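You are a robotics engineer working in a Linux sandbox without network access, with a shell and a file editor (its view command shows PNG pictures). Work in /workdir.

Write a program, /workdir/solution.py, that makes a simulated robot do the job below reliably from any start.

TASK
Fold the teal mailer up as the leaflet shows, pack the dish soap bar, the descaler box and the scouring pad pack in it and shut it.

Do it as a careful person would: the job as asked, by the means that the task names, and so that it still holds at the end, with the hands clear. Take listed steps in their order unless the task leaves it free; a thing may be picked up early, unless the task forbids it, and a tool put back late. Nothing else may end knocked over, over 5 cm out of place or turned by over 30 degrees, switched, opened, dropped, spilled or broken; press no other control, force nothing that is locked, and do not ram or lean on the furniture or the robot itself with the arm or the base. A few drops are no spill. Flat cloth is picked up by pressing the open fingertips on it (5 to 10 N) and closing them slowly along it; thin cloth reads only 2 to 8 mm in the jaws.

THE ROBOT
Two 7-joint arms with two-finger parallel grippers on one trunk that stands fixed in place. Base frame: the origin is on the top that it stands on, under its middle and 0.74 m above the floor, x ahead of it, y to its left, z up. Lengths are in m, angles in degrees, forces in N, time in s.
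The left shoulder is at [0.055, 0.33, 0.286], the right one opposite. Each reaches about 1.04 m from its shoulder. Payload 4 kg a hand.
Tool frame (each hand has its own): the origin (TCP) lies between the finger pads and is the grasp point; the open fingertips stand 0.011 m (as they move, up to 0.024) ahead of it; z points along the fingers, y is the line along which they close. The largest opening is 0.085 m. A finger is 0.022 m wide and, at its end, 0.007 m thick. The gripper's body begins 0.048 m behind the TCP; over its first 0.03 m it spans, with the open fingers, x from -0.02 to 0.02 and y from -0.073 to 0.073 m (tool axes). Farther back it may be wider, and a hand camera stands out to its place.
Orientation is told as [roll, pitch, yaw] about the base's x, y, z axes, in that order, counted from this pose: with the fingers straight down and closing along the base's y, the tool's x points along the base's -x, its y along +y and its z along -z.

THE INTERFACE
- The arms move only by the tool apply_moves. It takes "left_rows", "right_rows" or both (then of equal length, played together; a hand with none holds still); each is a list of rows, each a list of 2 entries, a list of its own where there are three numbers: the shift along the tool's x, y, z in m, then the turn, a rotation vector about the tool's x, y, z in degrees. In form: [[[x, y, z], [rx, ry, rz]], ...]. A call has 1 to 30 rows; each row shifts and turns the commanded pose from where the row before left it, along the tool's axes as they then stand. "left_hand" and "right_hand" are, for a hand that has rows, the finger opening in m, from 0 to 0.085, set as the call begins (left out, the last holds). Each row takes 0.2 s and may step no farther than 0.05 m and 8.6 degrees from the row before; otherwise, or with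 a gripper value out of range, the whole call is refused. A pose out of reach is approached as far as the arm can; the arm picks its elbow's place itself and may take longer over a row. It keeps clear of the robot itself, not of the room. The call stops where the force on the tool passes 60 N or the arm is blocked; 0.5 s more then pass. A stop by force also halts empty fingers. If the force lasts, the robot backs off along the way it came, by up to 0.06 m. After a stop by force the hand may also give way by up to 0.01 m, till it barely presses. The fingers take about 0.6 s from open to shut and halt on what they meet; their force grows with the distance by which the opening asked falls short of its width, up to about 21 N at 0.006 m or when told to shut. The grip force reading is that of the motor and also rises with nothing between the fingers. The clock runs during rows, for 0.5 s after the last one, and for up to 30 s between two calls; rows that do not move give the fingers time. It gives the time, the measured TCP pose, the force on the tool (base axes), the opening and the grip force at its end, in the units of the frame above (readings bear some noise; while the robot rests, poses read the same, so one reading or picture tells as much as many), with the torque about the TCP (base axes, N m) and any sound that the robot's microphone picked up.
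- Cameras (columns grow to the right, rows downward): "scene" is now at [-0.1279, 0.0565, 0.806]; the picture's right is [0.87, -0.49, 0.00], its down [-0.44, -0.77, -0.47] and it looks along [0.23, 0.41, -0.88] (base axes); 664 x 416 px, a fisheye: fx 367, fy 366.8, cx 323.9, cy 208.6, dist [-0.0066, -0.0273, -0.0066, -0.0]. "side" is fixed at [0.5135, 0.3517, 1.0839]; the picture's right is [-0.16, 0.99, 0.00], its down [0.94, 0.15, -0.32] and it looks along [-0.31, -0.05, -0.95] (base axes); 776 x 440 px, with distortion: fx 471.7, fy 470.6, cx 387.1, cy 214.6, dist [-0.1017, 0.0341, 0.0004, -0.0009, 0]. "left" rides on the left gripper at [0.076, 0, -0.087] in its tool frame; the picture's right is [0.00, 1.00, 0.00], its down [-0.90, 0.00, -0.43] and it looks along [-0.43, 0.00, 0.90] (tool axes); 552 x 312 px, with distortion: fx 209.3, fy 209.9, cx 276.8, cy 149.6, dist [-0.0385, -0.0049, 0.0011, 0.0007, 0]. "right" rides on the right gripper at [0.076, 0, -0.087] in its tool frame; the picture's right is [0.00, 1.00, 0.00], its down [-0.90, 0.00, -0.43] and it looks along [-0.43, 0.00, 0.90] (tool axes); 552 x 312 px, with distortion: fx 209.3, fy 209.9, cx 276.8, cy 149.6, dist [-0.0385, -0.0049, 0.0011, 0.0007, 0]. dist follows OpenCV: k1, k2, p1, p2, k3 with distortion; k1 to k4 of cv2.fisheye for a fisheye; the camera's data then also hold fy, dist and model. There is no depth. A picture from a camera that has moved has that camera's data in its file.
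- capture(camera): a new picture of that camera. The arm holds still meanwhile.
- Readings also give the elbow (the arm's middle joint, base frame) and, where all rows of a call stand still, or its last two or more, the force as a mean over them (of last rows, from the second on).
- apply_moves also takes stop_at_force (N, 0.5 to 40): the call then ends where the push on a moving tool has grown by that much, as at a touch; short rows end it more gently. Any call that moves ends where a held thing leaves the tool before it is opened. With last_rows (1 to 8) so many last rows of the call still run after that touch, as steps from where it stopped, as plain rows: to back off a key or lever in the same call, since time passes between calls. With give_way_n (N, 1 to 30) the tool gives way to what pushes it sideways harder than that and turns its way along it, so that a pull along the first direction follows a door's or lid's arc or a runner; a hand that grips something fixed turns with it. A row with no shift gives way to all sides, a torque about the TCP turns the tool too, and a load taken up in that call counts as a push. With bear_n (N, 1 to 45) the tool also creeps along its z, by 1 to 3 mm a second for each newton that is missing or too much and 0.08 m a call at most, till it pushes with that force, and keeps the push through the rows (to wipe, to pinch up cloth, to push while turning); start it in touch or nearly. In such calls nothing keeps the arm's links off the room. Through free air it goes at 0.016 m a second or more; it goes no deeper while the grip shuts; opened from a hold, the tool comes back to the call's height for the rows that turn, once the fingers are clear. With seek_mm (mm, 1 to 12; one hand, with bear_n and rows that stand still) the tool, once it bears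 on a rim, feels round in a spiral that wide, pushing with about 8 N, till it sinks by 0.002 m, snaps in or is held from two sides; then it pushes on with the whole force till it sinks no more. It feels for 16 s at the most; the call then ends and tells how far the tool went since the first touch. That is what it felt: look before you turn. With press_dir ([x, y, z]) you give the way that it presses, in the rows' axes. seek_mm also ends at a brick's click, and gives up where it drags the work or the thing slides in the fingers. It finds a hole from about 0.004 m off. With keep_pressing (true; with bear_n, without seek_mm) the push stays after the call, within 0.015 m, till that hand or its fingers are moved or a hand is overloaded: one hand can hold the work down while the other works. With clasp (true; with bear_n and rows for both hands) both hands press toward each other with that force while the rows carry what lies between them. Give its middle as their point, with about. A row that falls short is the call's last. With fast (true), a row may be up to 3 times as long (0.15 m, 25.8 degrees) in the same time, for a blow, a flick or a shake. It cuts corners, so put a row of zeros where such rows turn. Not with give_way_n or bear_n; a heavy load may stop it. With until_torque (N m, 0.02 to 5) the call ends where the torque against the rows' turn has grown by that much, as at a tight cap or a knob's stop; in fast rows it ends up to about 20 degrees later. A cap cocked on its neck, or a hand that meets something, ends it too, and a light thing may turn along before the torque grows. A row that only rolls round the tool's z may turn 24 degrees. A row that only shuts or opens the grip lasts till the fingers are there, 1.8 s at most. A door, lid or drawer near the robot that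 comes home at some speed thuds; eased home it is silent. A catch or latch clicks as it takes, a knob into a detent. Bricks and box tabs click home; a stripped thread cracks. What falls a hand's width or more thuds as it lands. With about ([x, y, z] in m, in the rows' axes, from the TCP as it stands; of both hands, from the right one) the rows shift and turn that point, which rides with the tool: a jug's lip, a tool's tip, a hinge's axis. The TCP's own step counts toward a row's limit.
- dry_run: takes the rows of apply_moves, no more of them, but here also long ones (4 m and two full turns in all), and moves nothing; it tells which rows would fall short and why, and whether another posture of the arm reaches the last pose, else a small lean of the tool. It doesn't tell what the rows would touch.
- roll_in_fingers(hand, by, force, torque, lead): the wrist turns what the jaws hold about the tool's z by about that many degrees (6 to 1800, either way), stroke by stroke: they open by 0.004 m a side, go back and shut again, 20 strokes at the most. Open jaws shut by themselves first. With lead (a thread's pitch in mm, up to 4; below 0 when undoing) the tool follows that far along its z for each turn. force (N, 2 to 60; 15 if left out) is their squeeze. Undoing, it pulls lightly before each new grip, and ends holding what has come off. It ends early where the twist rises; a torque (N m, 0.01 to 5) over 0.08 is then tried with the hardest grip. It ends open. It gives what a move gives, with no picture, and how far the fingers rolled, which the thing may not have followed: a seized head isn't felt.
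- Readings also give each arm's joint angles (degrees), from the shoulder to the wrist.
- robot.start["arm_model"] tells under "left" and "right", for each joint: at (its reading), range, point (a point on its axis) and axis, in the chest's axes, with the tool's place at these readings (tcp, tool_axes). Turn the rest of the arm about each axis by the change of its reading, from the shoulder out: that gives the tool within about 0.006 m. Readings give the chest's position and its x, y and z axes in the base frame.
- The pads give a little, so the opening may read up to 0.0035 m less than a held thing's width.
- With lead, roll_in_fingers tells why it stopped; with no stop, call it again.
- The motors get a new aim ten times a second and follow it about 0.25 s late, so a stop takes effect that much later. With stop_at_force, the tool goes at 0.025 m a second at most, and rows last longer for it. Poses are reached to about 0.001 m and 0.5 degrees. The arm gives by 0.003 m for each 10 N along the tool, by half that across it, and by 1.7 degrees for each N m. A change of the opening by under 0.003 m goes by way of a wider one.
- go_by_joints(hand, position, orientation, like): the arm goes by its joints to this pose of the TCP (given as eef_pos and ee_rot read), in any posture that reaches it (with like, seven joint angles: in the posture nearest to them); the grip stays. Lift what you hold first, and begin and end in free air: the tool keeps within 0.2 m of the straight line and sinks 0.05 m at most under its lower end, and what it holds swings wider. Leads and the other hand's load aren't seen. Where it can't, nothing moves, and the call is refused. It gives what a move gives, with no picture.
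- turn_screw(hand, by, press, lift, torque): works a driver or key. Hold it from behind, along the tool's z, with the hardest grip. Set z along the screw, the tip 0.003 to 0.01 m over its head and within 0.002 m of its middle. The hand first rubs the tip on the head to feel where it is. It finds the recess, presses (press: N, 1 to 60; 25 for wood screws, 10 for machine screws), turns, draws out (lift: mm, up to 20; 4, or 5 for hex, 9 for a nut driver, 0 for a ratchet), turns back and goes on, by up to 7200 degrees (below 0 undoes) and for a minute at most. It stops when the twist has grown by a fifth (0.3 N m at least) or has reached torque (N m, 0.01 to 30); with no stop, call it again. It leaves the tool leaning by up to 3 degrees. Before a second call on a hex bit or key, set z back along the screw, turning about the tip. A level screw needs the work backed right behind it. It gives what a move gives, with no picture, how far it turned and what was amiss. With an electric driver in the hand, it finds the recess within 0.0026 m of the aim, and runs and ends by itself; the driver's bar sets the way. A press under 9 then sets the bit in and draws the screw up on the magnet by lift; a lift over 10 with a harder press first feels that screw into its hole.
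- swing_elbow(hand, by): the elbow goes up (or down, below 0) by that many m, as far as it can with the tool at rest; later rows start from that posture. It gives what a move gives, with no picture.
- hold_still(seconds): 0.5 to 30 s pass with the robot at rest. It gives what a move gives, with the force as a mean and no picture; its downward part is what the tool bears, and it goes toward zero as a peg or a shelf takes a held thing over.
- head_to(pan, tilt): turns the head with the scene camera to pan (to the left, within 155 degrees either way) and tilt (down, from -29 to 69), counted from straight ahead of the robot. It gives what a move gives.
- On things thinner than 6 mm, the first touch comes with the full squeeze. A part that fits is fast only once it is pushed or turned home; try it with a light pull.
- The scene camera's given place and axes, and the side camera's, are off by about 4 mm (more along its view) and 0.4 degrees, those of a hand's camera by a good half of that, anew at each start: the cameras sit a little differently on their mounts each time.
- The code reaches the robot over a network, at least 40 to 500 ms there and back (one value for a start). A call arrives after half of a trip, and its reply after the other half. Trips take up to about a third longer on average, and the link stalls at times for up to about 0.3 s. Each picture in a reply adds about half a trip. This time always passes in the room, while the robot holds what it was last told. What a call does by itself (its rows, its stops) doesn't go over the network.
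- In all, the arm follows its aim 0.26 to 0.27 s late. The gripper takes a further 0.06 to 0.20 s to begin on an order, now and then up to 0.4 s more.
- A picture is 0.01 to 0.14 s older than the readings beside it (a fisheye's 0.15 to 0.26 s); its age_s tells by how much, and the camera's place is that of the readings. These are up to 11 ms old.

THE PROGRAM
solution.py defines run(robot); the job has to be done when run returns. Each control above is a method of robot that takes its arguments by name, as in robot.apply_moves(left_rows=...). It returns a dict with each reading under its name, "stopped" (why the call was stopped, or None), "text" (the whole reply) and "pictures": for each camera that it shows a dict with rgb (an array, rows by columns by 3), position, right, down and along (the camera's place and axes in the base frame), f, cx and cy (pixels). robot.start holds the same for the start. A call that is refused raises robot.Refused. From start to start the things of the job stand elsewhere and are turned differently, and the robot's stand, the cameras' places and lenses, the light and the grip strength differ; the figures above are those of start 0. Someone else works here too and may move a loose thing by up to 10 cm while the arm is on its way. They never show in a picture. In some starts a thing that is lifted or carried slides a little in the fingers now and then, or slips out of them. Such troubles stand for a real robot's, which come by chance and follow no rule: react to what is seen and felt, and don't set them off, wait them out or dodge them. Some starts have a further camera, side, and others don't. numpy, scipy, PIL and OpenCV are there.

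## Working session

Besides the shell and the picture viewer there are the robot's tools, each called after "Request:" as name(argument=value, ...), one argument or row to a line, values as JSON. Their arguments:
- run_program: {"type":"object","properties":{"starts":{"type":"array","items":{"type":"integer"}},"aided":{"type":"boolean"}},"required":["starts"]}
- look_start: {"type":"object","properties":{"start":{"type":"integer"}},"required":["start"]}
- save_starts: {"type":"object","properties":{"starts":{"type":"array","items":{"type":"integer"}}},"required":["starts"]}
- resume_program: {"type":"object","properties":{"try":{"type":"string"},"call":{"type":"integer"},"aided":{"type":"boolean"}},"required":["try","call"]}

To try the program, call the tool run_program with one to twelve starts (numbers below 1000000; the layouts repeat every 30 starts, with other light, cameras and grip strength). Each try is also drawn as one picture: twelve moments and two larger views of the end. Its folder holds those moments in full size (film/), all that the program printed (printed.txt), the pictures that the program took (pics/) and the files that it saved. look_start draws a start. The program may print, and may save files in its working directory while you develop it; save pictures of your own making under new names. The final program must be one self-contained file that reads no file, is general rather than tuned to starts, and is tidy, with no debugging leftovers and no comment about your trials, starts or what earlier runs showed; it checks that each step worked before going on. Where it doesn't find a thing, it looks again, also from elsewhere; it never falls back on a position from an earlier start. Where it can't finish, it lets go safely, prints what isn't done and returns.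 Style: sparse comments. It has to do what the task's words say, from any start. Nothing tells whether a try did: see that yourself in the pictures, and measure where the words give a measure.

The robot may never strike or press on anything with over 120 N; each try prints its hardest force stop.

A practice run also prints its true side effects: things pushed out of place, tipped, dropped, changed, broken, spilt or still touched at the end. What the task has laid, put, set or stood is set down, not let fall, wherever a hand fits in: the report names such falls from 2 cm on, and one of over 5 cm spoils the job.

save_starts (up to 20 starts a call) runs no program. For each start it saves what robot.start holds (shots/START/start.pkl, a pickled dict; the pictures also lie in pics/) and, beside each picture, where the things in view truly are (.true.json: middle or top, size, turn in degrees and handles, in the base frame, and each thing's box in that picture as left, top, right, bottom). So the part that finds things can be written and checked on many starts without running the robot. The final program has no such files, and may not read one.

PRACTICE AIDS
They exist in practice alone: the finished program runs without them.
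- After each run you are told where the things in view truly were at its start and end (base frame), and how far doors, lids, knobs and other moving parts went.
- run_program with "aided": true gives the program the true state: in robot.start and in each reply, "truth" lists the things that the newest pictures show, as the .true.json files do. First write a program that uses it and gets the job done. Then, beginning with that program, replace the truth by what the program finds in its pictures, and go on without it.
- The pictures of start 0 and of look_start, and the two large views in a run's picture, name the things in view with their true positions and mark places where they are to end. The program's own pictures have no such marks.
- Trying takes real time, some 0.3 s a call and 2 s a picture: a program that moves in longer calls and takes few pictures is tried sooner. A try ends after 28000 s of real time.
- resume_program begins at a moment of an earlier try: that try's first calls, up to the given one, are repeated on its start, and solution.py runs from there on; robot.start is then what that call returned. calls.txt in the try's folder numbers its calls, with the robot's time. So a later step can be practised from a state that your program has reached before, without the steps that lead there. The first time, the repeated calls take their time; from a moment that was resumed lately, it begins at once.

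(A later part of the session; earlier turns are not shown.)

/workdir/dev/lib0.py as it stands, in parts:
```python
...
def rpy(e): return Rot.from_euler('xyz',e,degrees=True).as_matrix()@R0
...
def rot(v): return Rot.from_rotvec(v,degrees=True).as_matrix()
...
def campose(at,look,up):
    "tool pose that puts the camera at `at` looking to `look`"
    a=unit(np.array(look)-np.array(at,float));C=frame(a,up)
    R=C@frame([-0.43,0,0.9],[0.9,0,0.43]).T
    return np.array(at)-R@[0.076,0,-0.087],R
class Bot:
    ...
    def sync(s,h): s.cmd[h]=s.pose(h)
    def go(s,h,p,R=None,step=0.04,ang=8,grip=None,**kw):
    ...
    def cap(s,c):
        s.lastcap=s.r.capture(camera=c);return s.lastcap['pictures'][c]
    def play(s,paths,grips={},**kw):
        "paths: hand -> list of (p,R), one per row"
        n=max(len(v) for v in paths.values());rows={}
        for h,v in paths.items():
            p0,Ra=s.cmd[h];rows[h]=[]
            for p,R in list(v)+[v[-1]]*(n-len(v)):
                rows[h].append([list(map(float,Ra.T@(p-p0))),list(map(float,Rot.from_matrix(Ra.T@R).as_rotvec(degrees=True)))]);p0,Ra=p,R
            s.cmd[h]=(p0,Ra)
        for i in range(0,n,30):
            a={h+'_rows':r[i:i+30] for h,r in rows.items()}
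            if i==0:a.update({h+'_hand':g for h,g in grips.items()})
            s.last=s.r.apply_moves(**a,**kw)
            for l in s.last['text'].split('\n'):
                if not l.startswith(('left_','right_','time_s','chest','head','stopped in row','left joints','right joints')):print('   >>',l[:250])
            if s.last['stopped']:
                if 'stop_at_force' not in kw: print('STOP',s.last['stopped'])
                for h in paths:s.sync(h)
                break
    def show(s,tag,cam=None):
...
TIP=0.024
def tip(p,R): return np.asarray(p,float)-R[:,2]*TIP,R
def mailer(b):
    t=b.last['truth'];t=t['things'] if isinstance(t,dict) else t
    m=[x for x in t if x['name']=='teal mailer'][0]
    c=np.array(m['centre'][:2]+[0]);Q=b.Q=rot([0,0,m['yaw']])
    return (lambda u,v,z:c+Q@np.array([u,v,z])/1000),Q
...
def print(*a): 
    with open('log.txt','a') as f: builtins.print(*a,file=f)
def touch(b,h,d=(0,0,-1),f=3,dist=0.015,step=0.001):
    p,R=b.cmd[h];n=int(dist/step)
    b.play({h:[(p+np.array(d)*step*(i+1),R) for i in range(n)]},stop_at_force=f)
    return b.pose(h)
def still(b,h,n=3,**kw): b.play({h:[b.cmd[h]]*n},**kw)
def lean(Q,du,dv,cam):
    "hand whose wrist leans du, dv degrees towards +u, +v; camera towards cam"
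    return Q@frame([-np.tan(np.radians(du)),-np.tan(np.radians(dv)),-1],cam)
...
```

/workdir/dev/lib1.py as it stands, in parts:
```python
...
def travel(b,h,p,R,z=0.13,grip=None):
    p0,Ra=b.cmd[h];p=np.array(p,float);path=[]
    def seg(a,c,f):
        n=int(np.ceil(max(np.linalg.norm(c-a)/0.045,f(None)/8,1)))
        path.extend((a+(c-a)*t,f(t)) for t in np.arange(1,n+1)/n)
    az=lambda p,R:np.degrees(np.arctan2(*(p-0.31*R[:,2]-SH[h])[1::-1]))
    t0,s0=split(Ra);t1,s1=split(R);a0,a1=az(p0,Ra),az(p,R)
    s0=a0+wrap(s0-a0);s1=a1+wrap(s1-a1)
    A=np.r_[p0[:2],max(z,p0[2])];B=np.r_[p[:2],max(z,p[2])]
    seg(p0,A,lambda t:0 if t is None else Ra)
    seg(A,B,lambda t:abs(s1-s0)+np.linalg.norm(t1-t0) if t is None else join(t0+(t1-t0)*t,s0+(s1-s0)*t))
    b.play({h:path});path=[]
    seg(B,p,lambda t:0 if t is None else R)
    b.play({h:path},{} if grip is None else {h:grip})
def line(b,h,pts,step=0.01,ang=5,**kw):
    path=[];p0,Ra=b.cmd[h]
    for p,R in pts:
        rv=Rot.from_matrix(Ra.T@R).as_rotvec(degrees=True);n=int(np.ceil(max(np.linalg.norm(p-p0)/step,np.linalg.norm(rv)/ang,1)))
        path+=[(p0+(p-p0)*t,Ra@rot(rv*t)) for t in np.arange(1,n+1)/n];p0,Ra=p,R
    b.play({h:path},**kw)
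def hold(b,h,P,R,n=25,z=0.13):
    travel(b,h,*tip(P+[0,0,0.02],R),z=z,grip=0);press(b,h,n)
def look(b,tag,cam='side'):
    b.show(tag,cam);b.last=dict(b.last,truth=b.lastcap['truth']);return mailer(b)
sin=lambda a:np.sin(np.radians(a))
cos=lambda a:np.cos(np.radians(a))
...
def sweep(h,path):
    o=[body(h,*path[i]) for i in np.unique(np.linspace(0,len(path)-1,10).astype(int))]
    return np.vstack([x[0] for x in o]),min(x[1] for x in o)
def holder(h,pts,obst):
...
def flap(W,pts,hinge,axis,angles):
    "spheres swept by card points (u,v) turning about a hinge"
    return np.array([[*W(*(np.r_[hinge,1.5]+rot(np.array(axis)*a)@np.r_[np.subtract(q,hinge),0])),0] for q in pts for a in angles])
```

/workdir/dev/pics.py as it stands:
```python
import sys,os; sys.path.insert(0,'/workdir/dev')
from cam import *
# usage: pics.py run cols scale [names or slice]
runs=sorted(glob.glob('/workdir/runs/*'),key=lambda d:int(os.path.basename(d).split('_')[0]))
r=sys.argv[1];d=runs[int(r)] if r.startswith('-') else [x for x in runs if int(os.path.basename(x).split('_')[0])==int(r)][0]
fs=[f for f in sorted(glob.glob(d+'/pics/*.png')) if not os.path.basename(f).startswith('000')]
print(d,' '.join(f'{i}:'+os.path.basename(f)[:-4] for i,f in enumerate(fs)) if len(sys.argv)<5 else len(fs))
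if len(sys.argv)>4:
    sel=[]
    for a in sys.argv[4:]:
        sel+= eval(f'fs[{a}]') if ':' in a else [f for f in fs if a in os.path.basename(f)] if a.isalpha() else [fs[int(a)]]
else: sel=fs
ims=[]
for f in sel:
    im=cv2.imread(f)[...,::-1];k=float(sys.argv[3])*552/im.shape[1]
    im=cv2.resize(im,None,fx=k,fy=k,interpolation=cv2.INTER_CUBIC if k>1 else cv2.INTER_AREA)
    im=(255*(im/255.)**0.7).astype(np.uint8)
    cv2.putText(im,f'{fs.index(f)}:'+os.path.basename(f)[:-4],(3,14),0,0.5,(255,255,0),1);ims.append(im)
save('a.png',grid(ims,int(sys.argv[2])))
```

View /workdir/runs/017_start20/film.png

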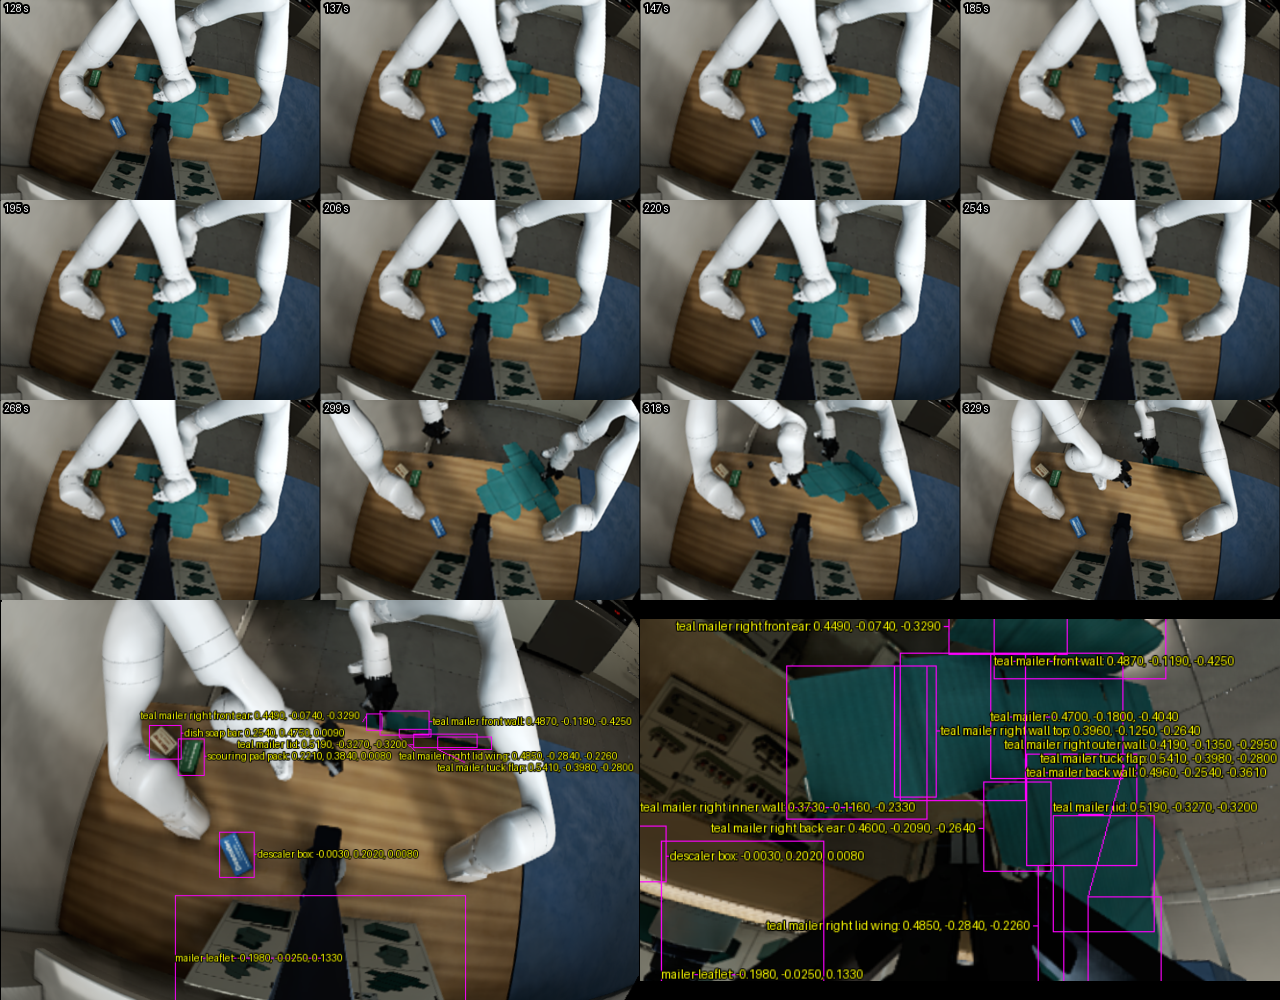

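```bash
cd /workdir
python3 - <<'E'
s=open('dev/lib1.py').read()
s=s.replace("""    seg(B,p,lambda t:0 if t is None else R)
""","""    n=int(np.linalg.norm(p-B)/0.02)+2;path=[(p+(B-p)*(1-t)**2,R) for t in np.arange(1,n+1)/n]
""")
open('dev/lib1.py','w').write(s)
s=open('dev/lib0.py').read()
s=s.replace("if 'stop_at_force' not in kw: print('STOP',s.last['stopped'])","if 'stop_at_force' not in kw: print('STOP',s.last['stopped'])\n                assert 'limit' not in s.last['stopped']")
open('dev/lib0.py','w').write(s)
E
cat >> dev/lib1.py <<'E'
def grab(b,h,W,Q,u=-35,cam=1):
    R=lean(Q,0,0,[cam,0,0]);travel(b,h,W(u,-55,100),R,grip=0.04);b.go(h,W(u,-52.5,50),step=0.015);still(b,h,4,grips={h:0})
def slide(b,h,W,x,y,da):
    p,R=b.cmd[h];c=W(0,0,0);n=int(max(abs(da)/5,15))
    b.play({h:[(c+(np.array([x,y,0])-c)*t+rot([0,0,da*t])@(p-c),rot([0,0,da*t])@R) for t in np.arange(1,n+1)/n]})
def letgo(b,h): still(b,h,3,grips={h:0.03});b.sync(h);b.go(h,b.cmd[h][0]+[0,0,0.07])
E
cat > dev/e8.py <<'E'
def run(robot):
    b=Bot(robot);W,Q=mailer(b)
    travel(b,'left',[0.35,0.25,0.2],rpy([0,0,180]))
    grab(b,'right',W,Q,35,-1);slide(b,'right',W,0.26,-0.12,181);letgo(b,'right');travel(b,'right',[0.45,-0.3,0.2],rpy([0,0,180]));W,Q=look(b,'moved');d=0
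    def F(v,z,l=0,u=-40): R=lean(Q,0,l,[0,1,0]);return W(u,v,z)-R@[-0.011,0,0.024]+d,R
    A=lambda a:F(52.5+58*cos(a)+1.5*sin(a),1.5+58*sin(a)-1.5*cos(a),np.interp(a,[60,120],[42,20]))
    up=lambda:[F(291,0),F(290.5,2),F(289.5,6),F(288,12),F(285,24,3),F(281,38,9),F(272,62,16),F(258,88,23),F(238,113,30),F(208,140,37),F(178,155,42),F(150,125,42),F(115,85,42)]
    S,m=sweep('right',up()+[A(90),A(120),A(145)]);print(m)
    card=flap(W,[(u,v) for u in (-1,1) for u,v in ((u*136,60),(u*136,107),(u*144,172),(u*144,198),(u*80,292))],(0,52.5),(1,0,0),(90,105,120,135,150))
    hold(b,'left',*holder('left',[W(u,v,3) for u in (-155,) for v in (-30,0,30)],np.vstack([S,card])),30);W,Q=look(b,'held')
    travel(b,'right',*F(298,8),grip=0)
    touch(b,'right',dist=0.009);p0=touch(b,'right',-Q[:,1],2)[0];b.show('edge')
    d=p0-F(292,0)[0];print(np.round(d*1000,1))
    b.play({'right':up()[:9]});b.show('mid','side');line(b,'right',up()[9:]+[A(a) for a in (60,70,80,90)],0.045,8);W,Q=look(b,'up');d=0
    for a1 in (148,):
        b.play({'right':[A(a) for a in np.linspace(95,a1,10)]+[A(a1)]*15});b.show(f'a{a1}','side');b.cap('left')
        b.play({'right':[A(a) for a in np.linspace(a1,60,12)]});b.show('rel','left')
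    look(b,'end')
E
dev/mk e8
```

```text
(no output)
```

Request:
resume_program(
  try="016_start20",
  call=80,
  aided=true,
)

```text
start 20: the program ran to its end; ended at 343 s after 32 calls; force stops 0; side effects: sink parcel lid is still touched; sink parcel left side is still touched; sink parcel left roll is still touched; picture: runs/018_start20/film.png
truly, at the start (base frame, m): teal mailer middle [0.253, -0.019, 0.002], turned 93.0 degrees; dish soap bar middle [0.254, 0.475, 0.009], turned 57.0 degrees; teal mailer inside top [0.249, -0.02, 0.003], turned 93.0 degrees; descaler box middle [-0.003, 0.202, 0.008], turned 38.0 degrees; scouring pad pack middle [0.221, 0.384, 0.008], turned -179.0 degrees; teal mailer front wall middle [0.342, -0.015, 0.002], turned to -0.0 degrees (shut 90.0, open 0.0); teal mailer right front ear middle [0.335, 0.098, 0.002], turned to -0.0 degrees (shut 90.0, open 0.0); teal mailer left front ear middle [0.346, -0.128, 0.002], turned to -0.0 degrees (shut 90.0, open 0.0); teal mailer right outer wall middle [0.247, 0.11, 0.002], turned to -0.0 degrees (shut 90.0, open 0.0); teal mailer right wall top middle [0.245, 0.15, 0.002], turned to 0.0 degrees (shut 90.0, open 0.0); teal mailer left outer wall middle [0.26, -0.149, 0.002], turned to -0.0 degrees (shut 90.0, open 0.0); teal mailer back wall middle [0.164, -0.024, 0.002], turned to -0.0 degrees (shut 90.0, open 0.0); teal mailer right inner wall middle [0.243, 0.189, 0.002], turned to 0.0 degrees (shut 90.0, open 0.0); teal mailer right back ear middle [0.16, 0.089, 0.002], turned to 0.0 degrees (shut 90.0, open 0.0); teal mailer left wall top middle [0.262, -0.189, 0.002], turned to 0.0 degrees (shut 90.0, open 0.0); teal mailer left back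 ear middle [0.171, -0.137, 0.002], turned to 0.0 degrees (shut 90.0, open 0.0)
truly, at the end (base frame, m): teal mailer middle [0.256, -0.116, 0.002], turned -91.0 degrees; dish soap bar middle [0.254, 0.475, 0.009], turned 57.0 degrees; teal mailer inside top [0.26, -0.116, 0.003], turned -91.0 degrees; descaler box middle [-0.003, 0.202, 0.008], turned 38.0 degrees; scouring pad pack middle [0.221, 0.384, 0.008], turned -179.0 degrees; teal mailer left wall top middle [0.26, 0.054, 0.002], turned to 2.0 degrees (shut 90.0, open 0.0); teal mailer lid middle [0.338, -0.118, 0.048], turned to 130.6 degrees (shut 90.0, open 0.0); teal mailer left outer wall middle [0.259, 0.014, 0.001], turned to -0.2 degrees (shut 90.0, open 0.0); teal mailer left inner wall middle [0.261, 0.093, 0.003], turned to -0.0 degrees (shut 90.0, open 0.0); teal mailer back wall middle [0.344, -0.118, 0.01], turned to 13.5 degrees (shut 90.0, open 0.0); teal mailer left lid wing middle [0.343, -0.009, 0.049], turned to -4.0 degrees (shut 90.0, open 0.0); teal mailer left back ear middle [0.345, -0.005, 0.01], turned to 1.3 degrees (shut 90.0, open 0.0); teal mailer tuck flap middle [0.277, -0.117, 0.104], turned to -15.5 degrees (shut 90.0, open 0.0); teal mailer left front ear middle [0.183, -0.001, 0.027], turned to -3.2 degrees (shut 90.0, open 0.0); teal mailer right lid wing middle [0.337, -0.227, 0.049], turned to -4.0 degrees (shut 90.0, open 0.0); teal mailer right back ear middle [0.34, -0.231, 0.01], turned to 1.1 degrees (shut 90.0, open 0.0)
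truly, parts that move: teal mailer front wall turns from 90 (shut) to 0 (open) degrees: -0 at the start, -0 to 89.9 on the way, 26.8 at the end; teal mailer right front ear turns from 90 (shut) to 0 (open) degrees: -0 at the start, -5.6 to -0 on the way, -5.6 at the end; teal mailer left front ear turns from 90 (shut) to 0 (open) degrees: -0 at the start, -5.6 to -0 on the way, -3.2 at the end; teal mailer right outer wall turns from 90 (shut) to 0 (open) degrees: -0 at the start, -0 to 0.1 on the way, 0.1 at the end; teal mailer right wall top turns from 90 (shut) to 0 (open) degrees: 0 at the start, 0 to 0.9 on the way, 0.8 at the end; teal mailer left outer wall turns from 90 (shut) to 0 (open) degrees: -0 at the start, -0.2 to 0.1 on the way, -0.2 at the end; teal mailer back wall turns from 90 (shut) to 0 (open) degrees: -0 at the start, -0 to 70.2 on the way, 13.5 at the end; teal mailer right inner wall turns from 90 (shut) to 0 (open) degrees: 0 at the start, 0 to 0 on the way, 0 at the end
```

```bash
cd /workdir; dev/log; python3 dev/pics.py -1 2 1.1 2:
```

```text
/workdir/runs/018_start20 112 342.9 s capture
moved 309.0 FL [-0.2  0.1  0.1] FR [-0.1 -0.2 -0.1] M261,-117,-90 t0 
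0.008684297262192928
holder left 0.014 [0.291 0.038 0.003] (30, 60, 90)
held 318.7 FL [-1.9 -1.  24.9] FR [ 0.1 -0.1 -0. ] M261,-117,-90 t0 fw=86 lfe=-6 lwt=2
edge 328.2 FL [-1.2 -0.8 30. ] FR [-0.6  0.3 -0.6] M261,-117,-90 t0 fw=86 lfe=-6 lwt=2
[ 1.4 -0.  -2.7]
mid 330.7 FL [-2.9 -1.5 30.7] FR [-0.3  0.8 -1.1] M256,-116,-91 t0 bw=9 fw=86 l=31 lfe=-6 lwt=2 tf=4
up 333.5 FL [-3.  -1.6 30.8] FR [0.2 3.9 2.2] M256,-116,-91 t0 bw=11 fw=86 l=136 lfe=-6 lwt=2
a148 339.3 FL [-3.  -1.3 30.2] FR [ 1.5 -3.7 23.1] M256,-116,-91 t0 bw=70 fw=27 l=143 lfe=-3 llw=-16 lwt=2 rlw=-16 tf=-35
rel 342.6 FL [-2.8 -1.  30.3] FR [-0.2  0.7  2.9] M256,-116,-91 t0 bw=14 l=130 lfe=-3 llw=-4 lwt=2 rlw=-4 tf=-16
end 342.6 FL [-2.8 -1.  30.3] FR [-0.2  0.7  2.9] M256,-116,-91 t0 bw=14 l=130 lfe=-3 llw=-4 lwt=2 rlw=-4 tf=-16
/workdir/runs/018_start20 8
```

View /workdir/v/a.png

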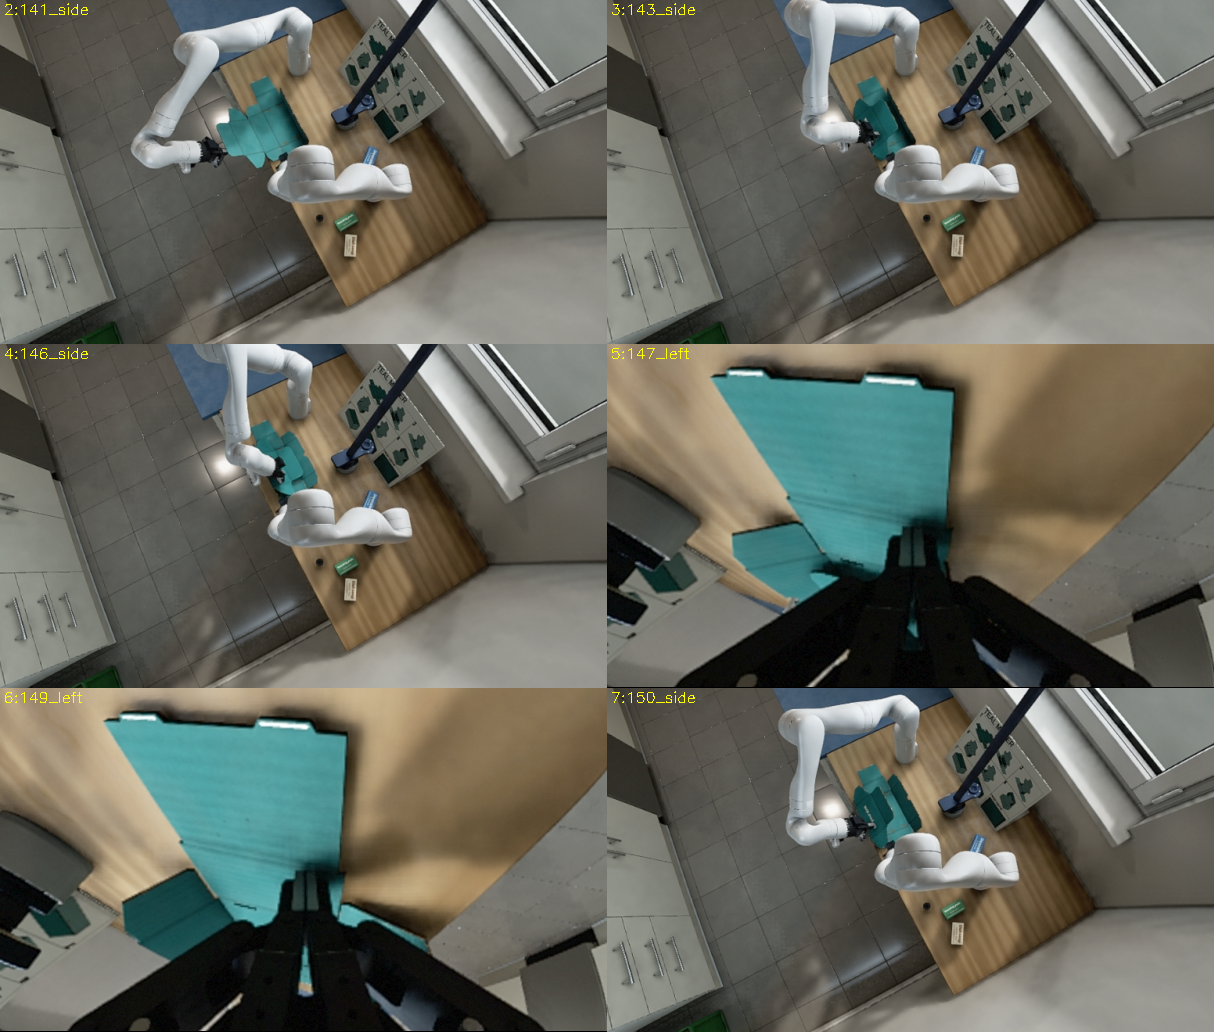

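```bash
cd /workdir
grep -E " (318.7|309.0)" runs/018_start20/calls.txt
cat > dev/e9.py <<'E'
def run(robot):
    b=Bot(robot);W,Q=mailer(b);d=0
    R=lean(Q,0,0,[0,1,0]);G=lambda a:(W(30,-51-72.5*cos(a),55)-R@[-0.011,0,0.024],R)
    travel(b,'right',*G(100),grip=0)
    for a in (82,78,72,65):
        line(b,'right',[G(a)]);still(b,'right',12);b.show(f'back {a}');line(b,'right',[G(100)]);still(b,'right',3);b.show('   rel')
    w=0.045
    def F(v,z,l=10,u=-62): R=lean(Q,0,l,[1,0,0]);return W(u,v,z)-R@[0,-w/2,0.022]+d,R
    up=lambda:[F(291,0),F(290.5,2),F(289.5,6),F(288,12),F(285,24,15),F(281,38,20),F(274,52,25)]
    travel(b,'right',*F(298,8),grip=w)
    touch(b,'right',dist=0.008);p0=touch(b,'right',-Q[:,1],2)[0];b.show('edge')
    d=p0-F(292,0)[0];print(np.round(d*1000,1))
    b.play({'right':up()});b.show('mid','right');still(b,'right',4,grips={'right':0});b.show('shut','right');print(b.last['right_gripper_width'])
    def A(a,r,l=0): return tip(W(-62,52.5+r*cos(a),1.5+r*sin(a)),lean(Q,0,l,[1,0,0]))
    line(b,'right',[A(a,190,min(30,90-a)) for a in range(25,91,5)],0.03);still(b,'right',4);W,Q=look(b,'up')
    p=touch(b,'right',[0,0,1],3,0.04)[0];r=(p[2]-TIP)*1000-1.5;print(r);still(b,'right',5);b.show('taut')
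    for a in (100,110,120,130,140):
        line(b,'right',[A(a-5,r+1,(95-a)*.4),A(a,r+1,(90-a)*.4)],0.02);still(b,'right',10);b.show(f'a{a}')
    b.cap('side')
    line(b,'right',[A(a,r-1,(90-a)*.4) for a in range(135,89,-5)],0.02);still(b,'right',10);b.show('a90')
    letgo(b,'right');b.show('rel');b.last=robot.hold_still(seconds=20);look(b,'end')
E
dev/mk e9
```

```text
92 309.0 s apply_moves
97 318.7 s apply_moves
```

Request:
resume_program(
  try="018_start20",
  call=97,
  aided=true,
)

```text
start 20: the program ran to its end; ended at 436 s after 49 calls; force stops 0; side effects: sink parcel left side is still touched; sink parcel left roll is still touched; picture: runs/019_start20/film.png
truly, at the start (base frame, m): teal mailer middle [0.253, -0.019, 0.002], turned 93.0 degrees; dish soap bar middle [0.254, 0.475, 0.009], turned 57.0 degrees; teal mailer inside top [0.249, -0.02, 0.003], turned 93.0 degrees; descaler box middle [-0.003, 0.202, 0.008], turned 38.0 degrees; scouring pad pack middle [0.221, 0.384, 0.008], turned -179.0 degrees; teal mailer front wall middle [0.342, -0.015, 0.002], turned to -0.0 degrees (shut 90.0, open 0.0); teal mailer right front ear middle [0.335, 0.098, 0.002], turned to -0.0 degrees (shut 90.0, open 0.0); teal mailer left front ear middle [0.346, -0.128, 0.002], turned to -0.0 degrees (shut 90.0, open 0.0); teal mailer right outer wall middle [0.247, 0.11, 0.002], turned to -0.0 degrees (shut 90.0, open 0.0); teal mailer right wall top middle [0.245, 0.15, 0.002], turned to 0.0 degrees (shut 90.0, open 0.0); teal mailer left outer wall middle [0.26, -0.149, 0.002], turned to -0.0 degrees (shut 90.0, open 0.0); teal mailer back wall middle [0.164, -0.024, 0.002], turned to -0.0 degrees (shut 90.0, open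 0.0); teal mailer right inner wall middle [0.243, 0.189, 0.002], turned to 0.0 degrees (shut 90.0, open 0.0); teal mailer right back ear middle [0.16, 0.089, 0.002], turned to 0.0 degrees (shut 90.0, open 0.0); teal mailer left wall top middle [0.262, -0.189, 0.002], turned to 0.0 degrees (shut 90.0, open 0.0); teal mailer left back ear middle [0.171, -0.137, 0.002], turned to 0.0 degrees (shut 90.0, open 0.0)
truly, at the end (base frame, m): teal mailer middle [0.253, -0.116, 0.002], turned -93.0 degrees; dish soap bar middle [0.254, 0.475, 0.009], turned 57.0 degrees; teal mailer inside top [0.257, -0.116, 0.003], turned -93.0 degrees; descaler box middle [-0.003, 0.202, 0.008], turned 38.0 degrees; scouring pad pack middle [0.221, 0.384, 0.008], turned -179.0 degrees; teal mailer left wall top middle [0.26, 0.054, 0.001], turned to 2.0 degrees (shut 90.0, open 0.0); teal mailer left outer wall middle [0.259, 0.014, 0.002], turned to -0.1 degrees (shut 90.0, open 0.0); teal mailer left inner wall middle [0.262, 0.093, 0.003], turned to -0.0 degrees (shut 90.0, open 0.0); teal mailer left back ear middle [0.345, -0.007, 0.002], turned to 1.0 degrees (shut 90.0, open 0.0); teal mailer left front ear middle [0.191, 0.0, 0.034], turned to -5.5 degrees (shut 90.0, open 0.0); teal mailer left lid wing middle [0.433, -0.015, 0.0], turned to 0.1 degrees (shut 90.0, open 0.0); teal mailer back wall middle [0.342, -0.12, 0.002], turned to 0.1 degrees (shut 90.0, open 0.0); teal mailer front wall middle [0.187, -0.113, 0.036], turned to 68.8 degrees (shut 90.0, open 0.0); teal mailer lid middle [0.429, -0.124, 0.0], turned to -1.6 degrees (shut 90.0, open 0.0); union nut middle [0.31, 0.32, 0.013], turned 92.0 degrees; teal mailer tuck flap middle [0.512, -0.128, 0.005], turned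 to 12.0 degrees (shut 90.0, open 0.0)
truly, parts that move: teal mailer front wall turns from 90 (shut) to 0 (open) degrees: -0 at the start, -0 to 89.9 on the way, 68.8 at the end; teal mailer right front ear turns from 90 (shut) to 0 (open) degrees: -0 at the start, -5.6 to -0 on the way, -5.5 at the end; teal mailer left front ear turns from 90 (shut) to 0 (open) degrees: -0 at the start, -5.6 to -0 on the way, -5.5 at the end; teal mailer right outer wall turns from 90 (shut) to 0 (open) degrees: -0 at the start, -0 to 0.1 on the way, 0.1 at the end; teal mailer right wall top turns from 90 (shut) to 0 (open) degrees: 0 at the start, 0 to 0.9 on the way, 0.8 at the end; teal mailer left outer wall turns from 90 (shut) to 0 (open) degrees: -0 at the start, -0.2 to 0.1 on the way, -0.1 at the end; teal mailer back wall turns from 90 (shut) to 0 (open) degrees: -0 at the start, -0 to 4.7 on the way, 0.1 at the end; teal mailer right inner wall turns from 90 (shut) to 0 (open) degrees: 0 at the start, 0 to 0 on the way, 0 at the end
```

```bash
cd /workdir; dev/log; python3 dev/pics.py -1 2 0.9 0 1 3 4
```

```text
/workdir/runs/019_start20 146 435.6 s capture
back 82 326.6 FL [-2.  -1.  30.5] FR [ 0.2 -0.1  0. ] M261,-117,-90 t0 fw=80 lfe=-6 lwt=2 rfe=-6
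   rel 329.0 FL [-2.3 -1.2 30.5] FR [0.1 0.1 0.1] M261,-117,-90 t0 fw=80 lfe=-6 lwt=2 rfe=-6
back 78 333.2 FL [-2.1 -0.9 30.3] FR [0.1 0.1 0.1] M261,-117,-90 t0 fw=76 lfe=-6 lwt=2 rfe=-6
   rel 335.7 FL [-2.3 -1.3 30.4] FR [ 0.1 -0.   0. ] M261,-117,-90 t0 fw=76 lfe=-6 lwt=2 rfe=-6
back 72 340.1 FL [-2.2 -0.9 30.2] FR [-0.   0.2  0.3] M261,-117,-90 t0 fw=68 lfe=-6 lwt=2 rfe=-6
   rel 342.8 FL [-2.2 -0.8 30.2] FR [-0.   0.  -0.3] M261,-117,-90 t0 fw=68 lfe=-6 lwt=2 rfe=-6
back 65 347.4 FL [-2.2 -0.9 30.3] FR [-0.6  0.3  0.4] M260,-117,-90 t0 fw=60 lfe=-6 lwt=2 rfe=-6
   rel 350.3 FL [-2.3 -1.1 30. ] FR [-0.1  0.   0.1] M260,-117,-90 t0 fw=68 lfe=-6 lwt=2 rfe=-6
edge 360.2 FL [-2.  -1.  29.1] FR [-0.5  0.  -0.2] M260,-117,-90 t0 fw=68 lfe=-6 lwt=2
[ 1.  -0.2  0.6]
mid 362.2 FL [-2.7 -1.1 29.1] FR [1.5 8.6 2.5] M258,-117,-91 t0 bw=5 fw=69 l=10 lfe=-6 lwt=2 tf=6
shut 364.2 FL [-3.4 -1.6 30.5] FR [0.9 3.1 0.6] M253,-115,-92 t0 fw=69 l=-2 lfe=-6 lwt=2 tf=12
0.0003
up 369.8 FL [-3.4 -1.5 30.5] FR [-0.  -0.   0.1] M253,-115,-92 t0 fw=69 l=-2 lfe=-6 lwt=2
228.90000000000003
taut 380.8 FL [-3.1 -1.9 30.1] FR [ 0.2 -0.   0.1] M253,-115,-93 t0 fw=69 l=-2 lfe=-6 lwt=2 tf=12
a100 384.8 FL [-3.1 -1.9 30.1] FR [0.2 0.  0.1] M253,-116,-93 t0 fw=69 l=-2 lfe=-6 lwt=2 tf=12
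a110 388.9 FL [-2.9 -1.7 30.4] FR [-0.1  0.2  0. ] M253,-116,-93 t0 fw=69 l=-2 lfe=-6 lwt=2 rfe=-6
a120 396.7 FL [-2.9 -1.5 30.2] FR [-0.2  0.  -0.2] M253,-116,-93 t0 fw=69 l=-2 lfe=-6 lwt=2 rfe=-6
a130 400.8 FL [-2.8 -1.5 30.2] FR [-0.1 -0.1 -0. ] M253,-116,-93 t0 fw=69 l=-2 lfe=-6 lwt=2 rfe=-6
a140 404.8 FL [-2.8 -1.7 30.1] FR [-0.   0.1  0.1] M253,-116,-93 t0 fw=69 lfe=-6 lwt=2 rfe=-6
a90 412.3 FL [-2.4 -1.6 29.9] FR [0.1 0.  0.1] M253,-116,-93 t0 fw=69 lfe=-6 lwt=2 tf=12
rel 414.9 FL [-2.7 -0.8 29.7] FR [-0.7  0.8  0.1] M253,-116,-93 t0 fw=69 lfe=-6 lwt=2 tf=12
end 435.5 FL [-2.4 -1.4 30. ] FR [-0. -0.  0.] M253,-116,-93 t0 fw=69 lfe=-6 lwt=2 tf=12
/workdir/runs/019_start20 5
```

```bash
cd /workdir
python3 - <<'E'
s=open('dev/e9.py').read()
a=s.index("    R=lean(Q,0,0,[0,1,0]);G");c=s.index("    def A(a,r")
s=s[:a]+"""    w=0.06
    def F(v,z,l=35,u=-62): R=lean(Q,0,l,[1,0,0]);return W(u,v,z)-R@[0,-w/2,0.019]+d,R
    travel(b,'right',*F(305,8),grip=w)
    touch(b,'right',dist=0.028);line(b,'right',[F(286,-20),F(278,0),F(268,45),F(262,60)]);b.show('mid','right');still(b,'right',4,grips={'right':0});b.show('shut','right');print(b.last['right_gripper_width'])
"""+s[c:]
open('dev/e9.py','w').write(s)
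E
dev/mk e9
```

```text
(no output)
```

Request:
resume_program(
  try="018_start20",
  call=97,
  aided=true,
)

```text
start 20: the program ran to its end; ended at 396 s after 29 calls; force stops 0; side effects: sink parcel left side is still touched; sink parcel left roll is still touched; picture: runs/020_start20/film.png
truly, at the start (base frame, m): teal mailer middle [0.253, -0.019, 0.002], turned 93.0 degrees; dish soap bar middle [0.254, 0.475, 0.009], turned 57.0 degrees; teal mailer inside top [0.249, -0.02, 0.003], turned 93.0 degrees; descaler box middle [-0.003, 0.202, 0.008], turned 38.0 degrees; scouring pad pack middle [0.221, 0.384, 0.008], turned -179.0 degrees; teal mailer front wall middle [0.342, -0.015, 0.002], turned to -0.0 degrees (shut 90.0, open 0.0); teal mailer right front ear middle [0.335, 0.098, 0.002], turned to -0.0 degrees (shut 90.0, open 0.0); teal mailer left front ear middle [0.346, -0.128, 0.002], turned to -0.0 degrees (shut 90.0, open 0.0); teal mailer right outer wall middle [0.247, 0.11, 0.002], turned to -0.0 degrees (shut 90.0, open 0.0); teal mailer right wall top middle [0.245, 0.15, 0.002], turned to 0.0 degrees (shut 90.0, open 0.0); teal mailer left outer wall middle [0.26, -0.149, 0.002], turned to -0.0 degrees (shut 90.0, open 0.0); teal mailer back wall middle [0.164, -0.024, 0.002], turned to -0.0 degrees (shut 90.0, open 0.0); teal mailer right inner wall middle [0.243, 0.189, 0.002], turned to 0.0 degrees (shut 90.0, open 0.0); teal mailer right back ear middle [0.16, 0.089, 0.002], turned to 0.0 degrees (shut 90.0, open 0.0); teal mailer left wall top middle [0.262, -0.189, 0.002], turned to 0.0 degrees (shut 90.0, open 0.0); teal mailer left back ear middle [0.171, -0.137, 0.002], turned to 0.0 degrees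 (shut 90.0, open 0.0)
truly, at the end (base frame, m): teal mailer middle [0.259, -0.118, 0.002], turned -91.0 degrees; dish soap bar middle [0.254, 0.475, 0.009], turned 57.0 degrees; teal mailer inside top [0.263, -0.118, 0.003], turned -91.0 degrees; descaler box middle [-0.003, 0.202, 0.008], turned 38.0 degrees; scouring pad pack middle [0.221, 0.384, 0.008], turned -179.0 degrees; teal mailer left wall top middle [0.26, 0.052, 0.002], turned to 2.4 degrees (shut 90.0, open 0.0); teal mailer left outer wall middle [0.26, 0.012, 0.001], turned to -0.2 degrees (shut 90.0, open 0.0); teal mailer left back ear middle [0.32, -0.005, 0.036], turned to -1.2 degrees (shut 90.0, open 0.0); teal mailer left inner wall middle [0.261, 0.091, 0.003], turned to -0.0 degrees (shut 90.0, open 0.0); teal mailer left front ear middle [0.202, -0.004, 0.036], turned to -5.5 degrees (shut 90.0, open 0.0); teal mailer tuck flap middle [0.321, -0.119, 0.207], turned to -14.4 degrees (shut 90.0, open 0.0); teal mailer left lid wing middle [0.322, -0.01, 0.123], turned to 0.1 degrees (shut 90.0, open 0.0); teal mailer back wall middle [0.319, -0.119, 0.037], turned to 77.9 degrees (shut 90.0, open 0.0); teal mailer lid middle [0.321, -0.119, 0.124], turned to 17.9 degrees (shut 90.0, open 0.0); teal mailer front wall middle [0.203, -0.118, 0.038], turned to 85.5 degrees (shut 90.0, open 0.0); teal mailer right lid wing middle [0.32, -0.228, 0.123], turned to 1.0 degrees (shut 90.0, open 0.0)
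truly, parts that move: teal mailer front wall turns from 90 (shut) to 0 (open) degrees: -0 at the start, -0 to 85.7 on the way, 85.5 at the end; teal mailer right front ear turns from 90 (shut) to 0 (open) degrees: -0 at the start, -0 to -0 on the way, -0 at the end; teal mailer left front ear turns from 90 (shut) to 0 (open) degrees: -0 at the start, -5.6 to -0 on the way, -5.5 at the end; teal mailer right outer wall turns from 90 (shut) to 0 (open) degrees: -0 at the start, -0 to -0 on the way, -0 at the end; teal mailer right wall top turns from 90 (shut) to 0 (open) degrees: 0 at the start, 0 to 0 on the way, 0 at the end; teal mailer left outer wall turns from 90 (shut) to 0 (open) degrees: -0 at the start, -9.3 to -0 on the way, -0.2 at the end; teal mailer back wall turns from 90 (shut) to 0 (open) degrees: -0 at the start, -0 to 136.6 on the way, 77.9 at the end; teal mailer right inner wall turns from 90 (shut) to 0 (open) degrees: 0 at the start, 0 to 0 on the way, 0 at the end
```

```bash
cd /workdir; dev/log; python3 dev/pics.py -1 2 0.9 0 1 3 4
```

```text
/workdir/runs/020_start20 126 395.6 s capture
   >> right hand out of reach, approached as far as the arm can: row 17 (row 17: joint 6 at its end (1 is at the shoulder); short by 0.003 m and 1.0 degrees)
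mid 333.9 FL [-2.5 -0.9 30.5] FR [-0.3  2.3 -0.2] M260,-117,-90 t0 bw=12 fw=86 l=10 lfe=-6 lwt=2 tf=4
shut 336.1 FL [-2.3 -1.  30.2] FR [-0.2 -1.   0.1] M261,-117,-90 t0 bw=10 fw=86 l=12 lfe=-6 lwt=2 tf=32
0.0031
up 341.5 FL [-2.4 -1.  30.2] FR [-3.4  1.9  3.4] M260,-117,-90 t0 bw=66 fw=86 l=40 lfe=-6 lwt=3 tf=-13
201.3
taut 347.4 FL [-2.1 -1.1 30.2] FR [-0.4  1.4 -1.8] M260,-117,-90 t1 bw=76 fw=86 l=24 lfe=-6 low=-7 lwt=7 tf=-9
a100 351.1 FL [-2.2 -1.  30. ] FR [-0.   2.2 -1.4] M260,-117,-90 t0 bw=90 fw=86 l=20 lfe=-6 low=-6 lwt=7 tf=-15
a110 354.8 FL [-2.2 -1.2 30.2] FR [-0.6  2.9 -1.7] M260,-117,-90 t0 bw=103 fw=86 l=17 lfe=-6 low=-6 lwt=7 tf=-21
a120 358.4 FL [-2.3 -1.1 30.2] FR [-0.9  3.7 -2.2] M259,-117,-90 t0 bw=115 fw=86 l=14 lfe=-6 low=-7 lwt=8 tf=-26
a130 363.0 FL [-2.2 -1.2 30.2] FR [-1.5  4.7 -2.4] M259,-117,-90 t0 bw=128 fw=86 l=12 lfe=-6 low=-8 lwt=9 tf=-32
a140 366.6 FL [-1.6 -1.5 30. ] FR [-1.8  8.2 -2.8] M257,-117,-91 t1 bw=137 fw=86 l=14 lbe=-3 lfe=-6 low=-9 lwt=9 tf=-40
a90 372.0 FL [-0.9 -1.6 29.9] FR [ 0.6 -0.2 -1.1] M258,-118,-91 t1 bw=80 fw=86 l=18 lfe=-6 low=-2 lwt=4 tf=-8
rel 374.9 FL [-2.  -0.6 29.8] FR [ 0.3 -0.1  0. ] M258,-118,-91 t0 bw=78 fw=86 l=18 lfe=-6 lwt=3 tf=-14
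end 395.5 FL [-0.7 -1.4 29.5] FR [-0.  -0.  -0.1] M259,-118,-91 t0 bw=78 fw=86 l=18 lfe=-6 lwt=2 tf=-14
/workdir/runs/020_start20 5
```

```bash
cd /workdir
cat > dev/e10.py <<'E'
def ear(b,h,W,Q,su,sv,wall,top=150):
    def E(be,r=33,z=32):
        n=np.array([sin(be),-cos(be)]);q=r*np.array([cos(be),sin(be)])+n*(1.5+11*abs(n[0])+8*abs(n[1]))
        du,dv=(np.interp(be,[40,110],[40,5]),np.interp(be,[40,110],[0,-22])) if sv>0 else (5,0)
        return tip(W(su*(90+q[0]),sv*(52.5+z/np.tan(np.radians(wall))-q[1]),z),lean(Q,su*du,dv,[su,0,0]))
    print(sweep(h,[E(a) for a in range(-30,150,10)])[1])
    travel(b,h,*E(-35,45),z=0.15,grip=0)
    for a0,a1 in((-30,50),(50,90),(90,120),(120,top)):
        line(b,h,[E(a) for a in range(a0,a1+1,10)],0.02,8);b.show(f'ear {a1}')
    still(b,h,10);b.show('dwell');line(b,h,[E(a) for a in range(top,60,-15)],0.02,8);b.go(h,b.cmd[h][0]+[0,0,0.06]);b.show('rel','side')
def run(robot):
    b=Bot(robot);W,Q=mailer(b)
    travel(b,'left',*tip(W(-230,0,100),lean(Q,-10,0,[-1,0,0])))
    RH=lean(Q,25,-8,[1,0,0])
    travel(b,'right',*tip(W(150,-60,260),RH),z=0.29);b.go('right',*tip(W(100,-40,110),RH));hold(b,'right',W(60,-10,3),RH,30);W,Q=look(b,'held')
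    ear(b,'left',W,Q,-1,1,78);travel(b,'left',*tip(W(-150,-30,100),lean(Q,-5,0,[-1,0,0])));ear(b,'left',W,Q,-1,-1,84)
    travel(b,'left',*campose(W(-260,0,200),W(-90,0,40),[0,0,1]));b.cap('left');b.cap('scene')
E
dev/mk e10
```

```text
(no output)
```

Request:
resume_program(
  try="020_start20",
  call=126,
  aided=true,
)

```text
start 20: the program ran to its end; ended at 456 s after 37 calls; force stops 0; side effects: none; picture: runs/021_start20/film.png
truly, at the start (base frame, m): teal mailer middle [0.253, -0.019, 0.002], turned 93.0 degrees; dish soap bar middle [0.254, 0.475, 0.009], turned 57.0 degrees; teal mailer inside top [0.249, -0.02, 0.003], turned 93.0 degrees; descaler box middle [-0.003, 0.202, 0.008], turned 38.0 degrees; scouring pad pack middle [0.221, 0.384, 0.008], turned -179.0 degrees; teal mailer front wall middle [0.342, -0.015, 0.002], turned to -0.0 degrees (shut 90.0, open 0.0); teal mailer right front ear middle [0.335, 0.098, 0.002], turned to -0.0 degrees (shut 90.0, open 0.0); teal mailer left front ear middle [0.346, -0.128, 0.002], turned to -0.0 degrees (shut 90.0, open 0.0); teal mailer right outer wall middle [0.247, 0.11, 0.002], turned to -0.0 degrees (shut 90.0, open 0.0); teal mailer right wall top middle [0.245, 0.15, 0.002], turned to 0.0 degrees (shut 90.0, open 0.0); teal mailer left outer wall middle [0.26, -0.149, 0.002], turned to -0.0 degrees (shut 90.0, open 0.0); teal mailer back wall middle [0.164, -0.024, 0.002], turned to -0.0 degrees (shut 90.0, open 0.0); teal mailer right inner wall middle [0.243, 0.189, 0.002], turned to 0.0 degrees (shut 90.0, open 0.0); teal mailer right back ear middle [0.16, 0.089, 0.002], turned to 0.0 degrees (shut 90.0, open 0.0); teal mailer left wall top middle [0.262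, -0.189, 0.002], turned to 0.0 degrees (shut 90.0, open 0.0); teal mailer left back ear middle [0.171, -0.137, 0.002], turned to 0.0 degrees (shut 90.0, open 0.0)
truly, at the end (base frame, m): teal mailer middle [0.268, -0.152, 0.002], turned -96.0 degrees; dish soap bar middle [0.254, 0.475, 0.009], turned 57.0 degrees; teal mailer inside top [0.272, -0.153, 0.003], turned -96.0 degrees; descaler box middle [-0.003, 0.202, 0.008], turned 38.0 degrees; scouring pad pack middle [0.221, 0.384, 0.008], turned -179.0 degrees; teal mailer left front ear middle [0.216, -0.033, 0.035], turned to -5.4 degrees (shut 90.0, open 0.0); teal mailer left wall top middle [0.286, 0.016, 0.002], turned to 0.3 degrees (shut 90.0, open 0.0); teal mailer left inner wall middle [0.29, 0.055, 0.002], turned to -0.0 degrees (shut 90.0, open 0.0); teal mailer left lid wing middle [0.351, -0.052, 0.122], turned to 0.3 degrees (shut 90.0, open 0.0); teal mailer left outer wall middle [0.282, -0.023, 0.002], turned to 0.0 degrees (shut 90.0, open 0.0); teal mailer right lid wing middle [0.327, -0.269, 0.122], turned to 0.9 degrees (shut 90.0, open 0.0); teal mailer left back ear middle [0.342, -0.047, 0.035], turned to -1.2 degrees (shut 90.0, open 0.0); teal mailer tuck flap middle [0.345, -0.161, 0.205], turned to -14.4 degrees (shut 90.0, open 0.0); teal mailer right front ear middle [0.192, -0.258, 0.035], turned to -5.5 degrees (shut 90.0, open 0.0); teal mailer lid middle [0.339, -0.16, 0.123], turned to 17.9 degrees (shut 90.0, open 0.0); teal mailer front wall middle [0.206, -0.146, 0.036], turned to 74.5 degrees (shut 90.0, open 0.0)
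truly, parts that move: teal mailer front wall turns from 90 (shut) to 0 (open) degrees: -0 at the start, -0 to 85.7 on the way, 74.5 at the end; teal mailer right front ear turns from 90 (shut) to 0 (open) degrees: -0 at the start, -5.5 to -0 on the way, -5.5 at the end; teal mailer left front ear turns from 90 (shut) to 0 (open) degrees: -0 at the start, -6.1 to -0 on the way, -5.4 at the end; teal mailer right outer wall turns from 90 (shut) to 0 (open) degrees: -0 at the start, -0 to -0 on the way, -0 at the end; teal mailer right wall top turns from 90 (shut) to 0 (open) degrees: 0 at the start, 0 to 0 on the way, 0 at the end; teal mailer left outer wall turns from 90 (shut) to 0 (open) degrees: -0 at the start, -9.3 to -0 on the way, 0 at the end; teal mailer back wall turns from 90 (shut) to 0 (open) degrees: -0 at the start, -0 to 136.6 on the way, 73.6 at the end; teal mailer right inner wall turns from 90 (shut) to 0 (open) degrees: 0 at the start, 0 to 0 on the way, 0 at the end
```

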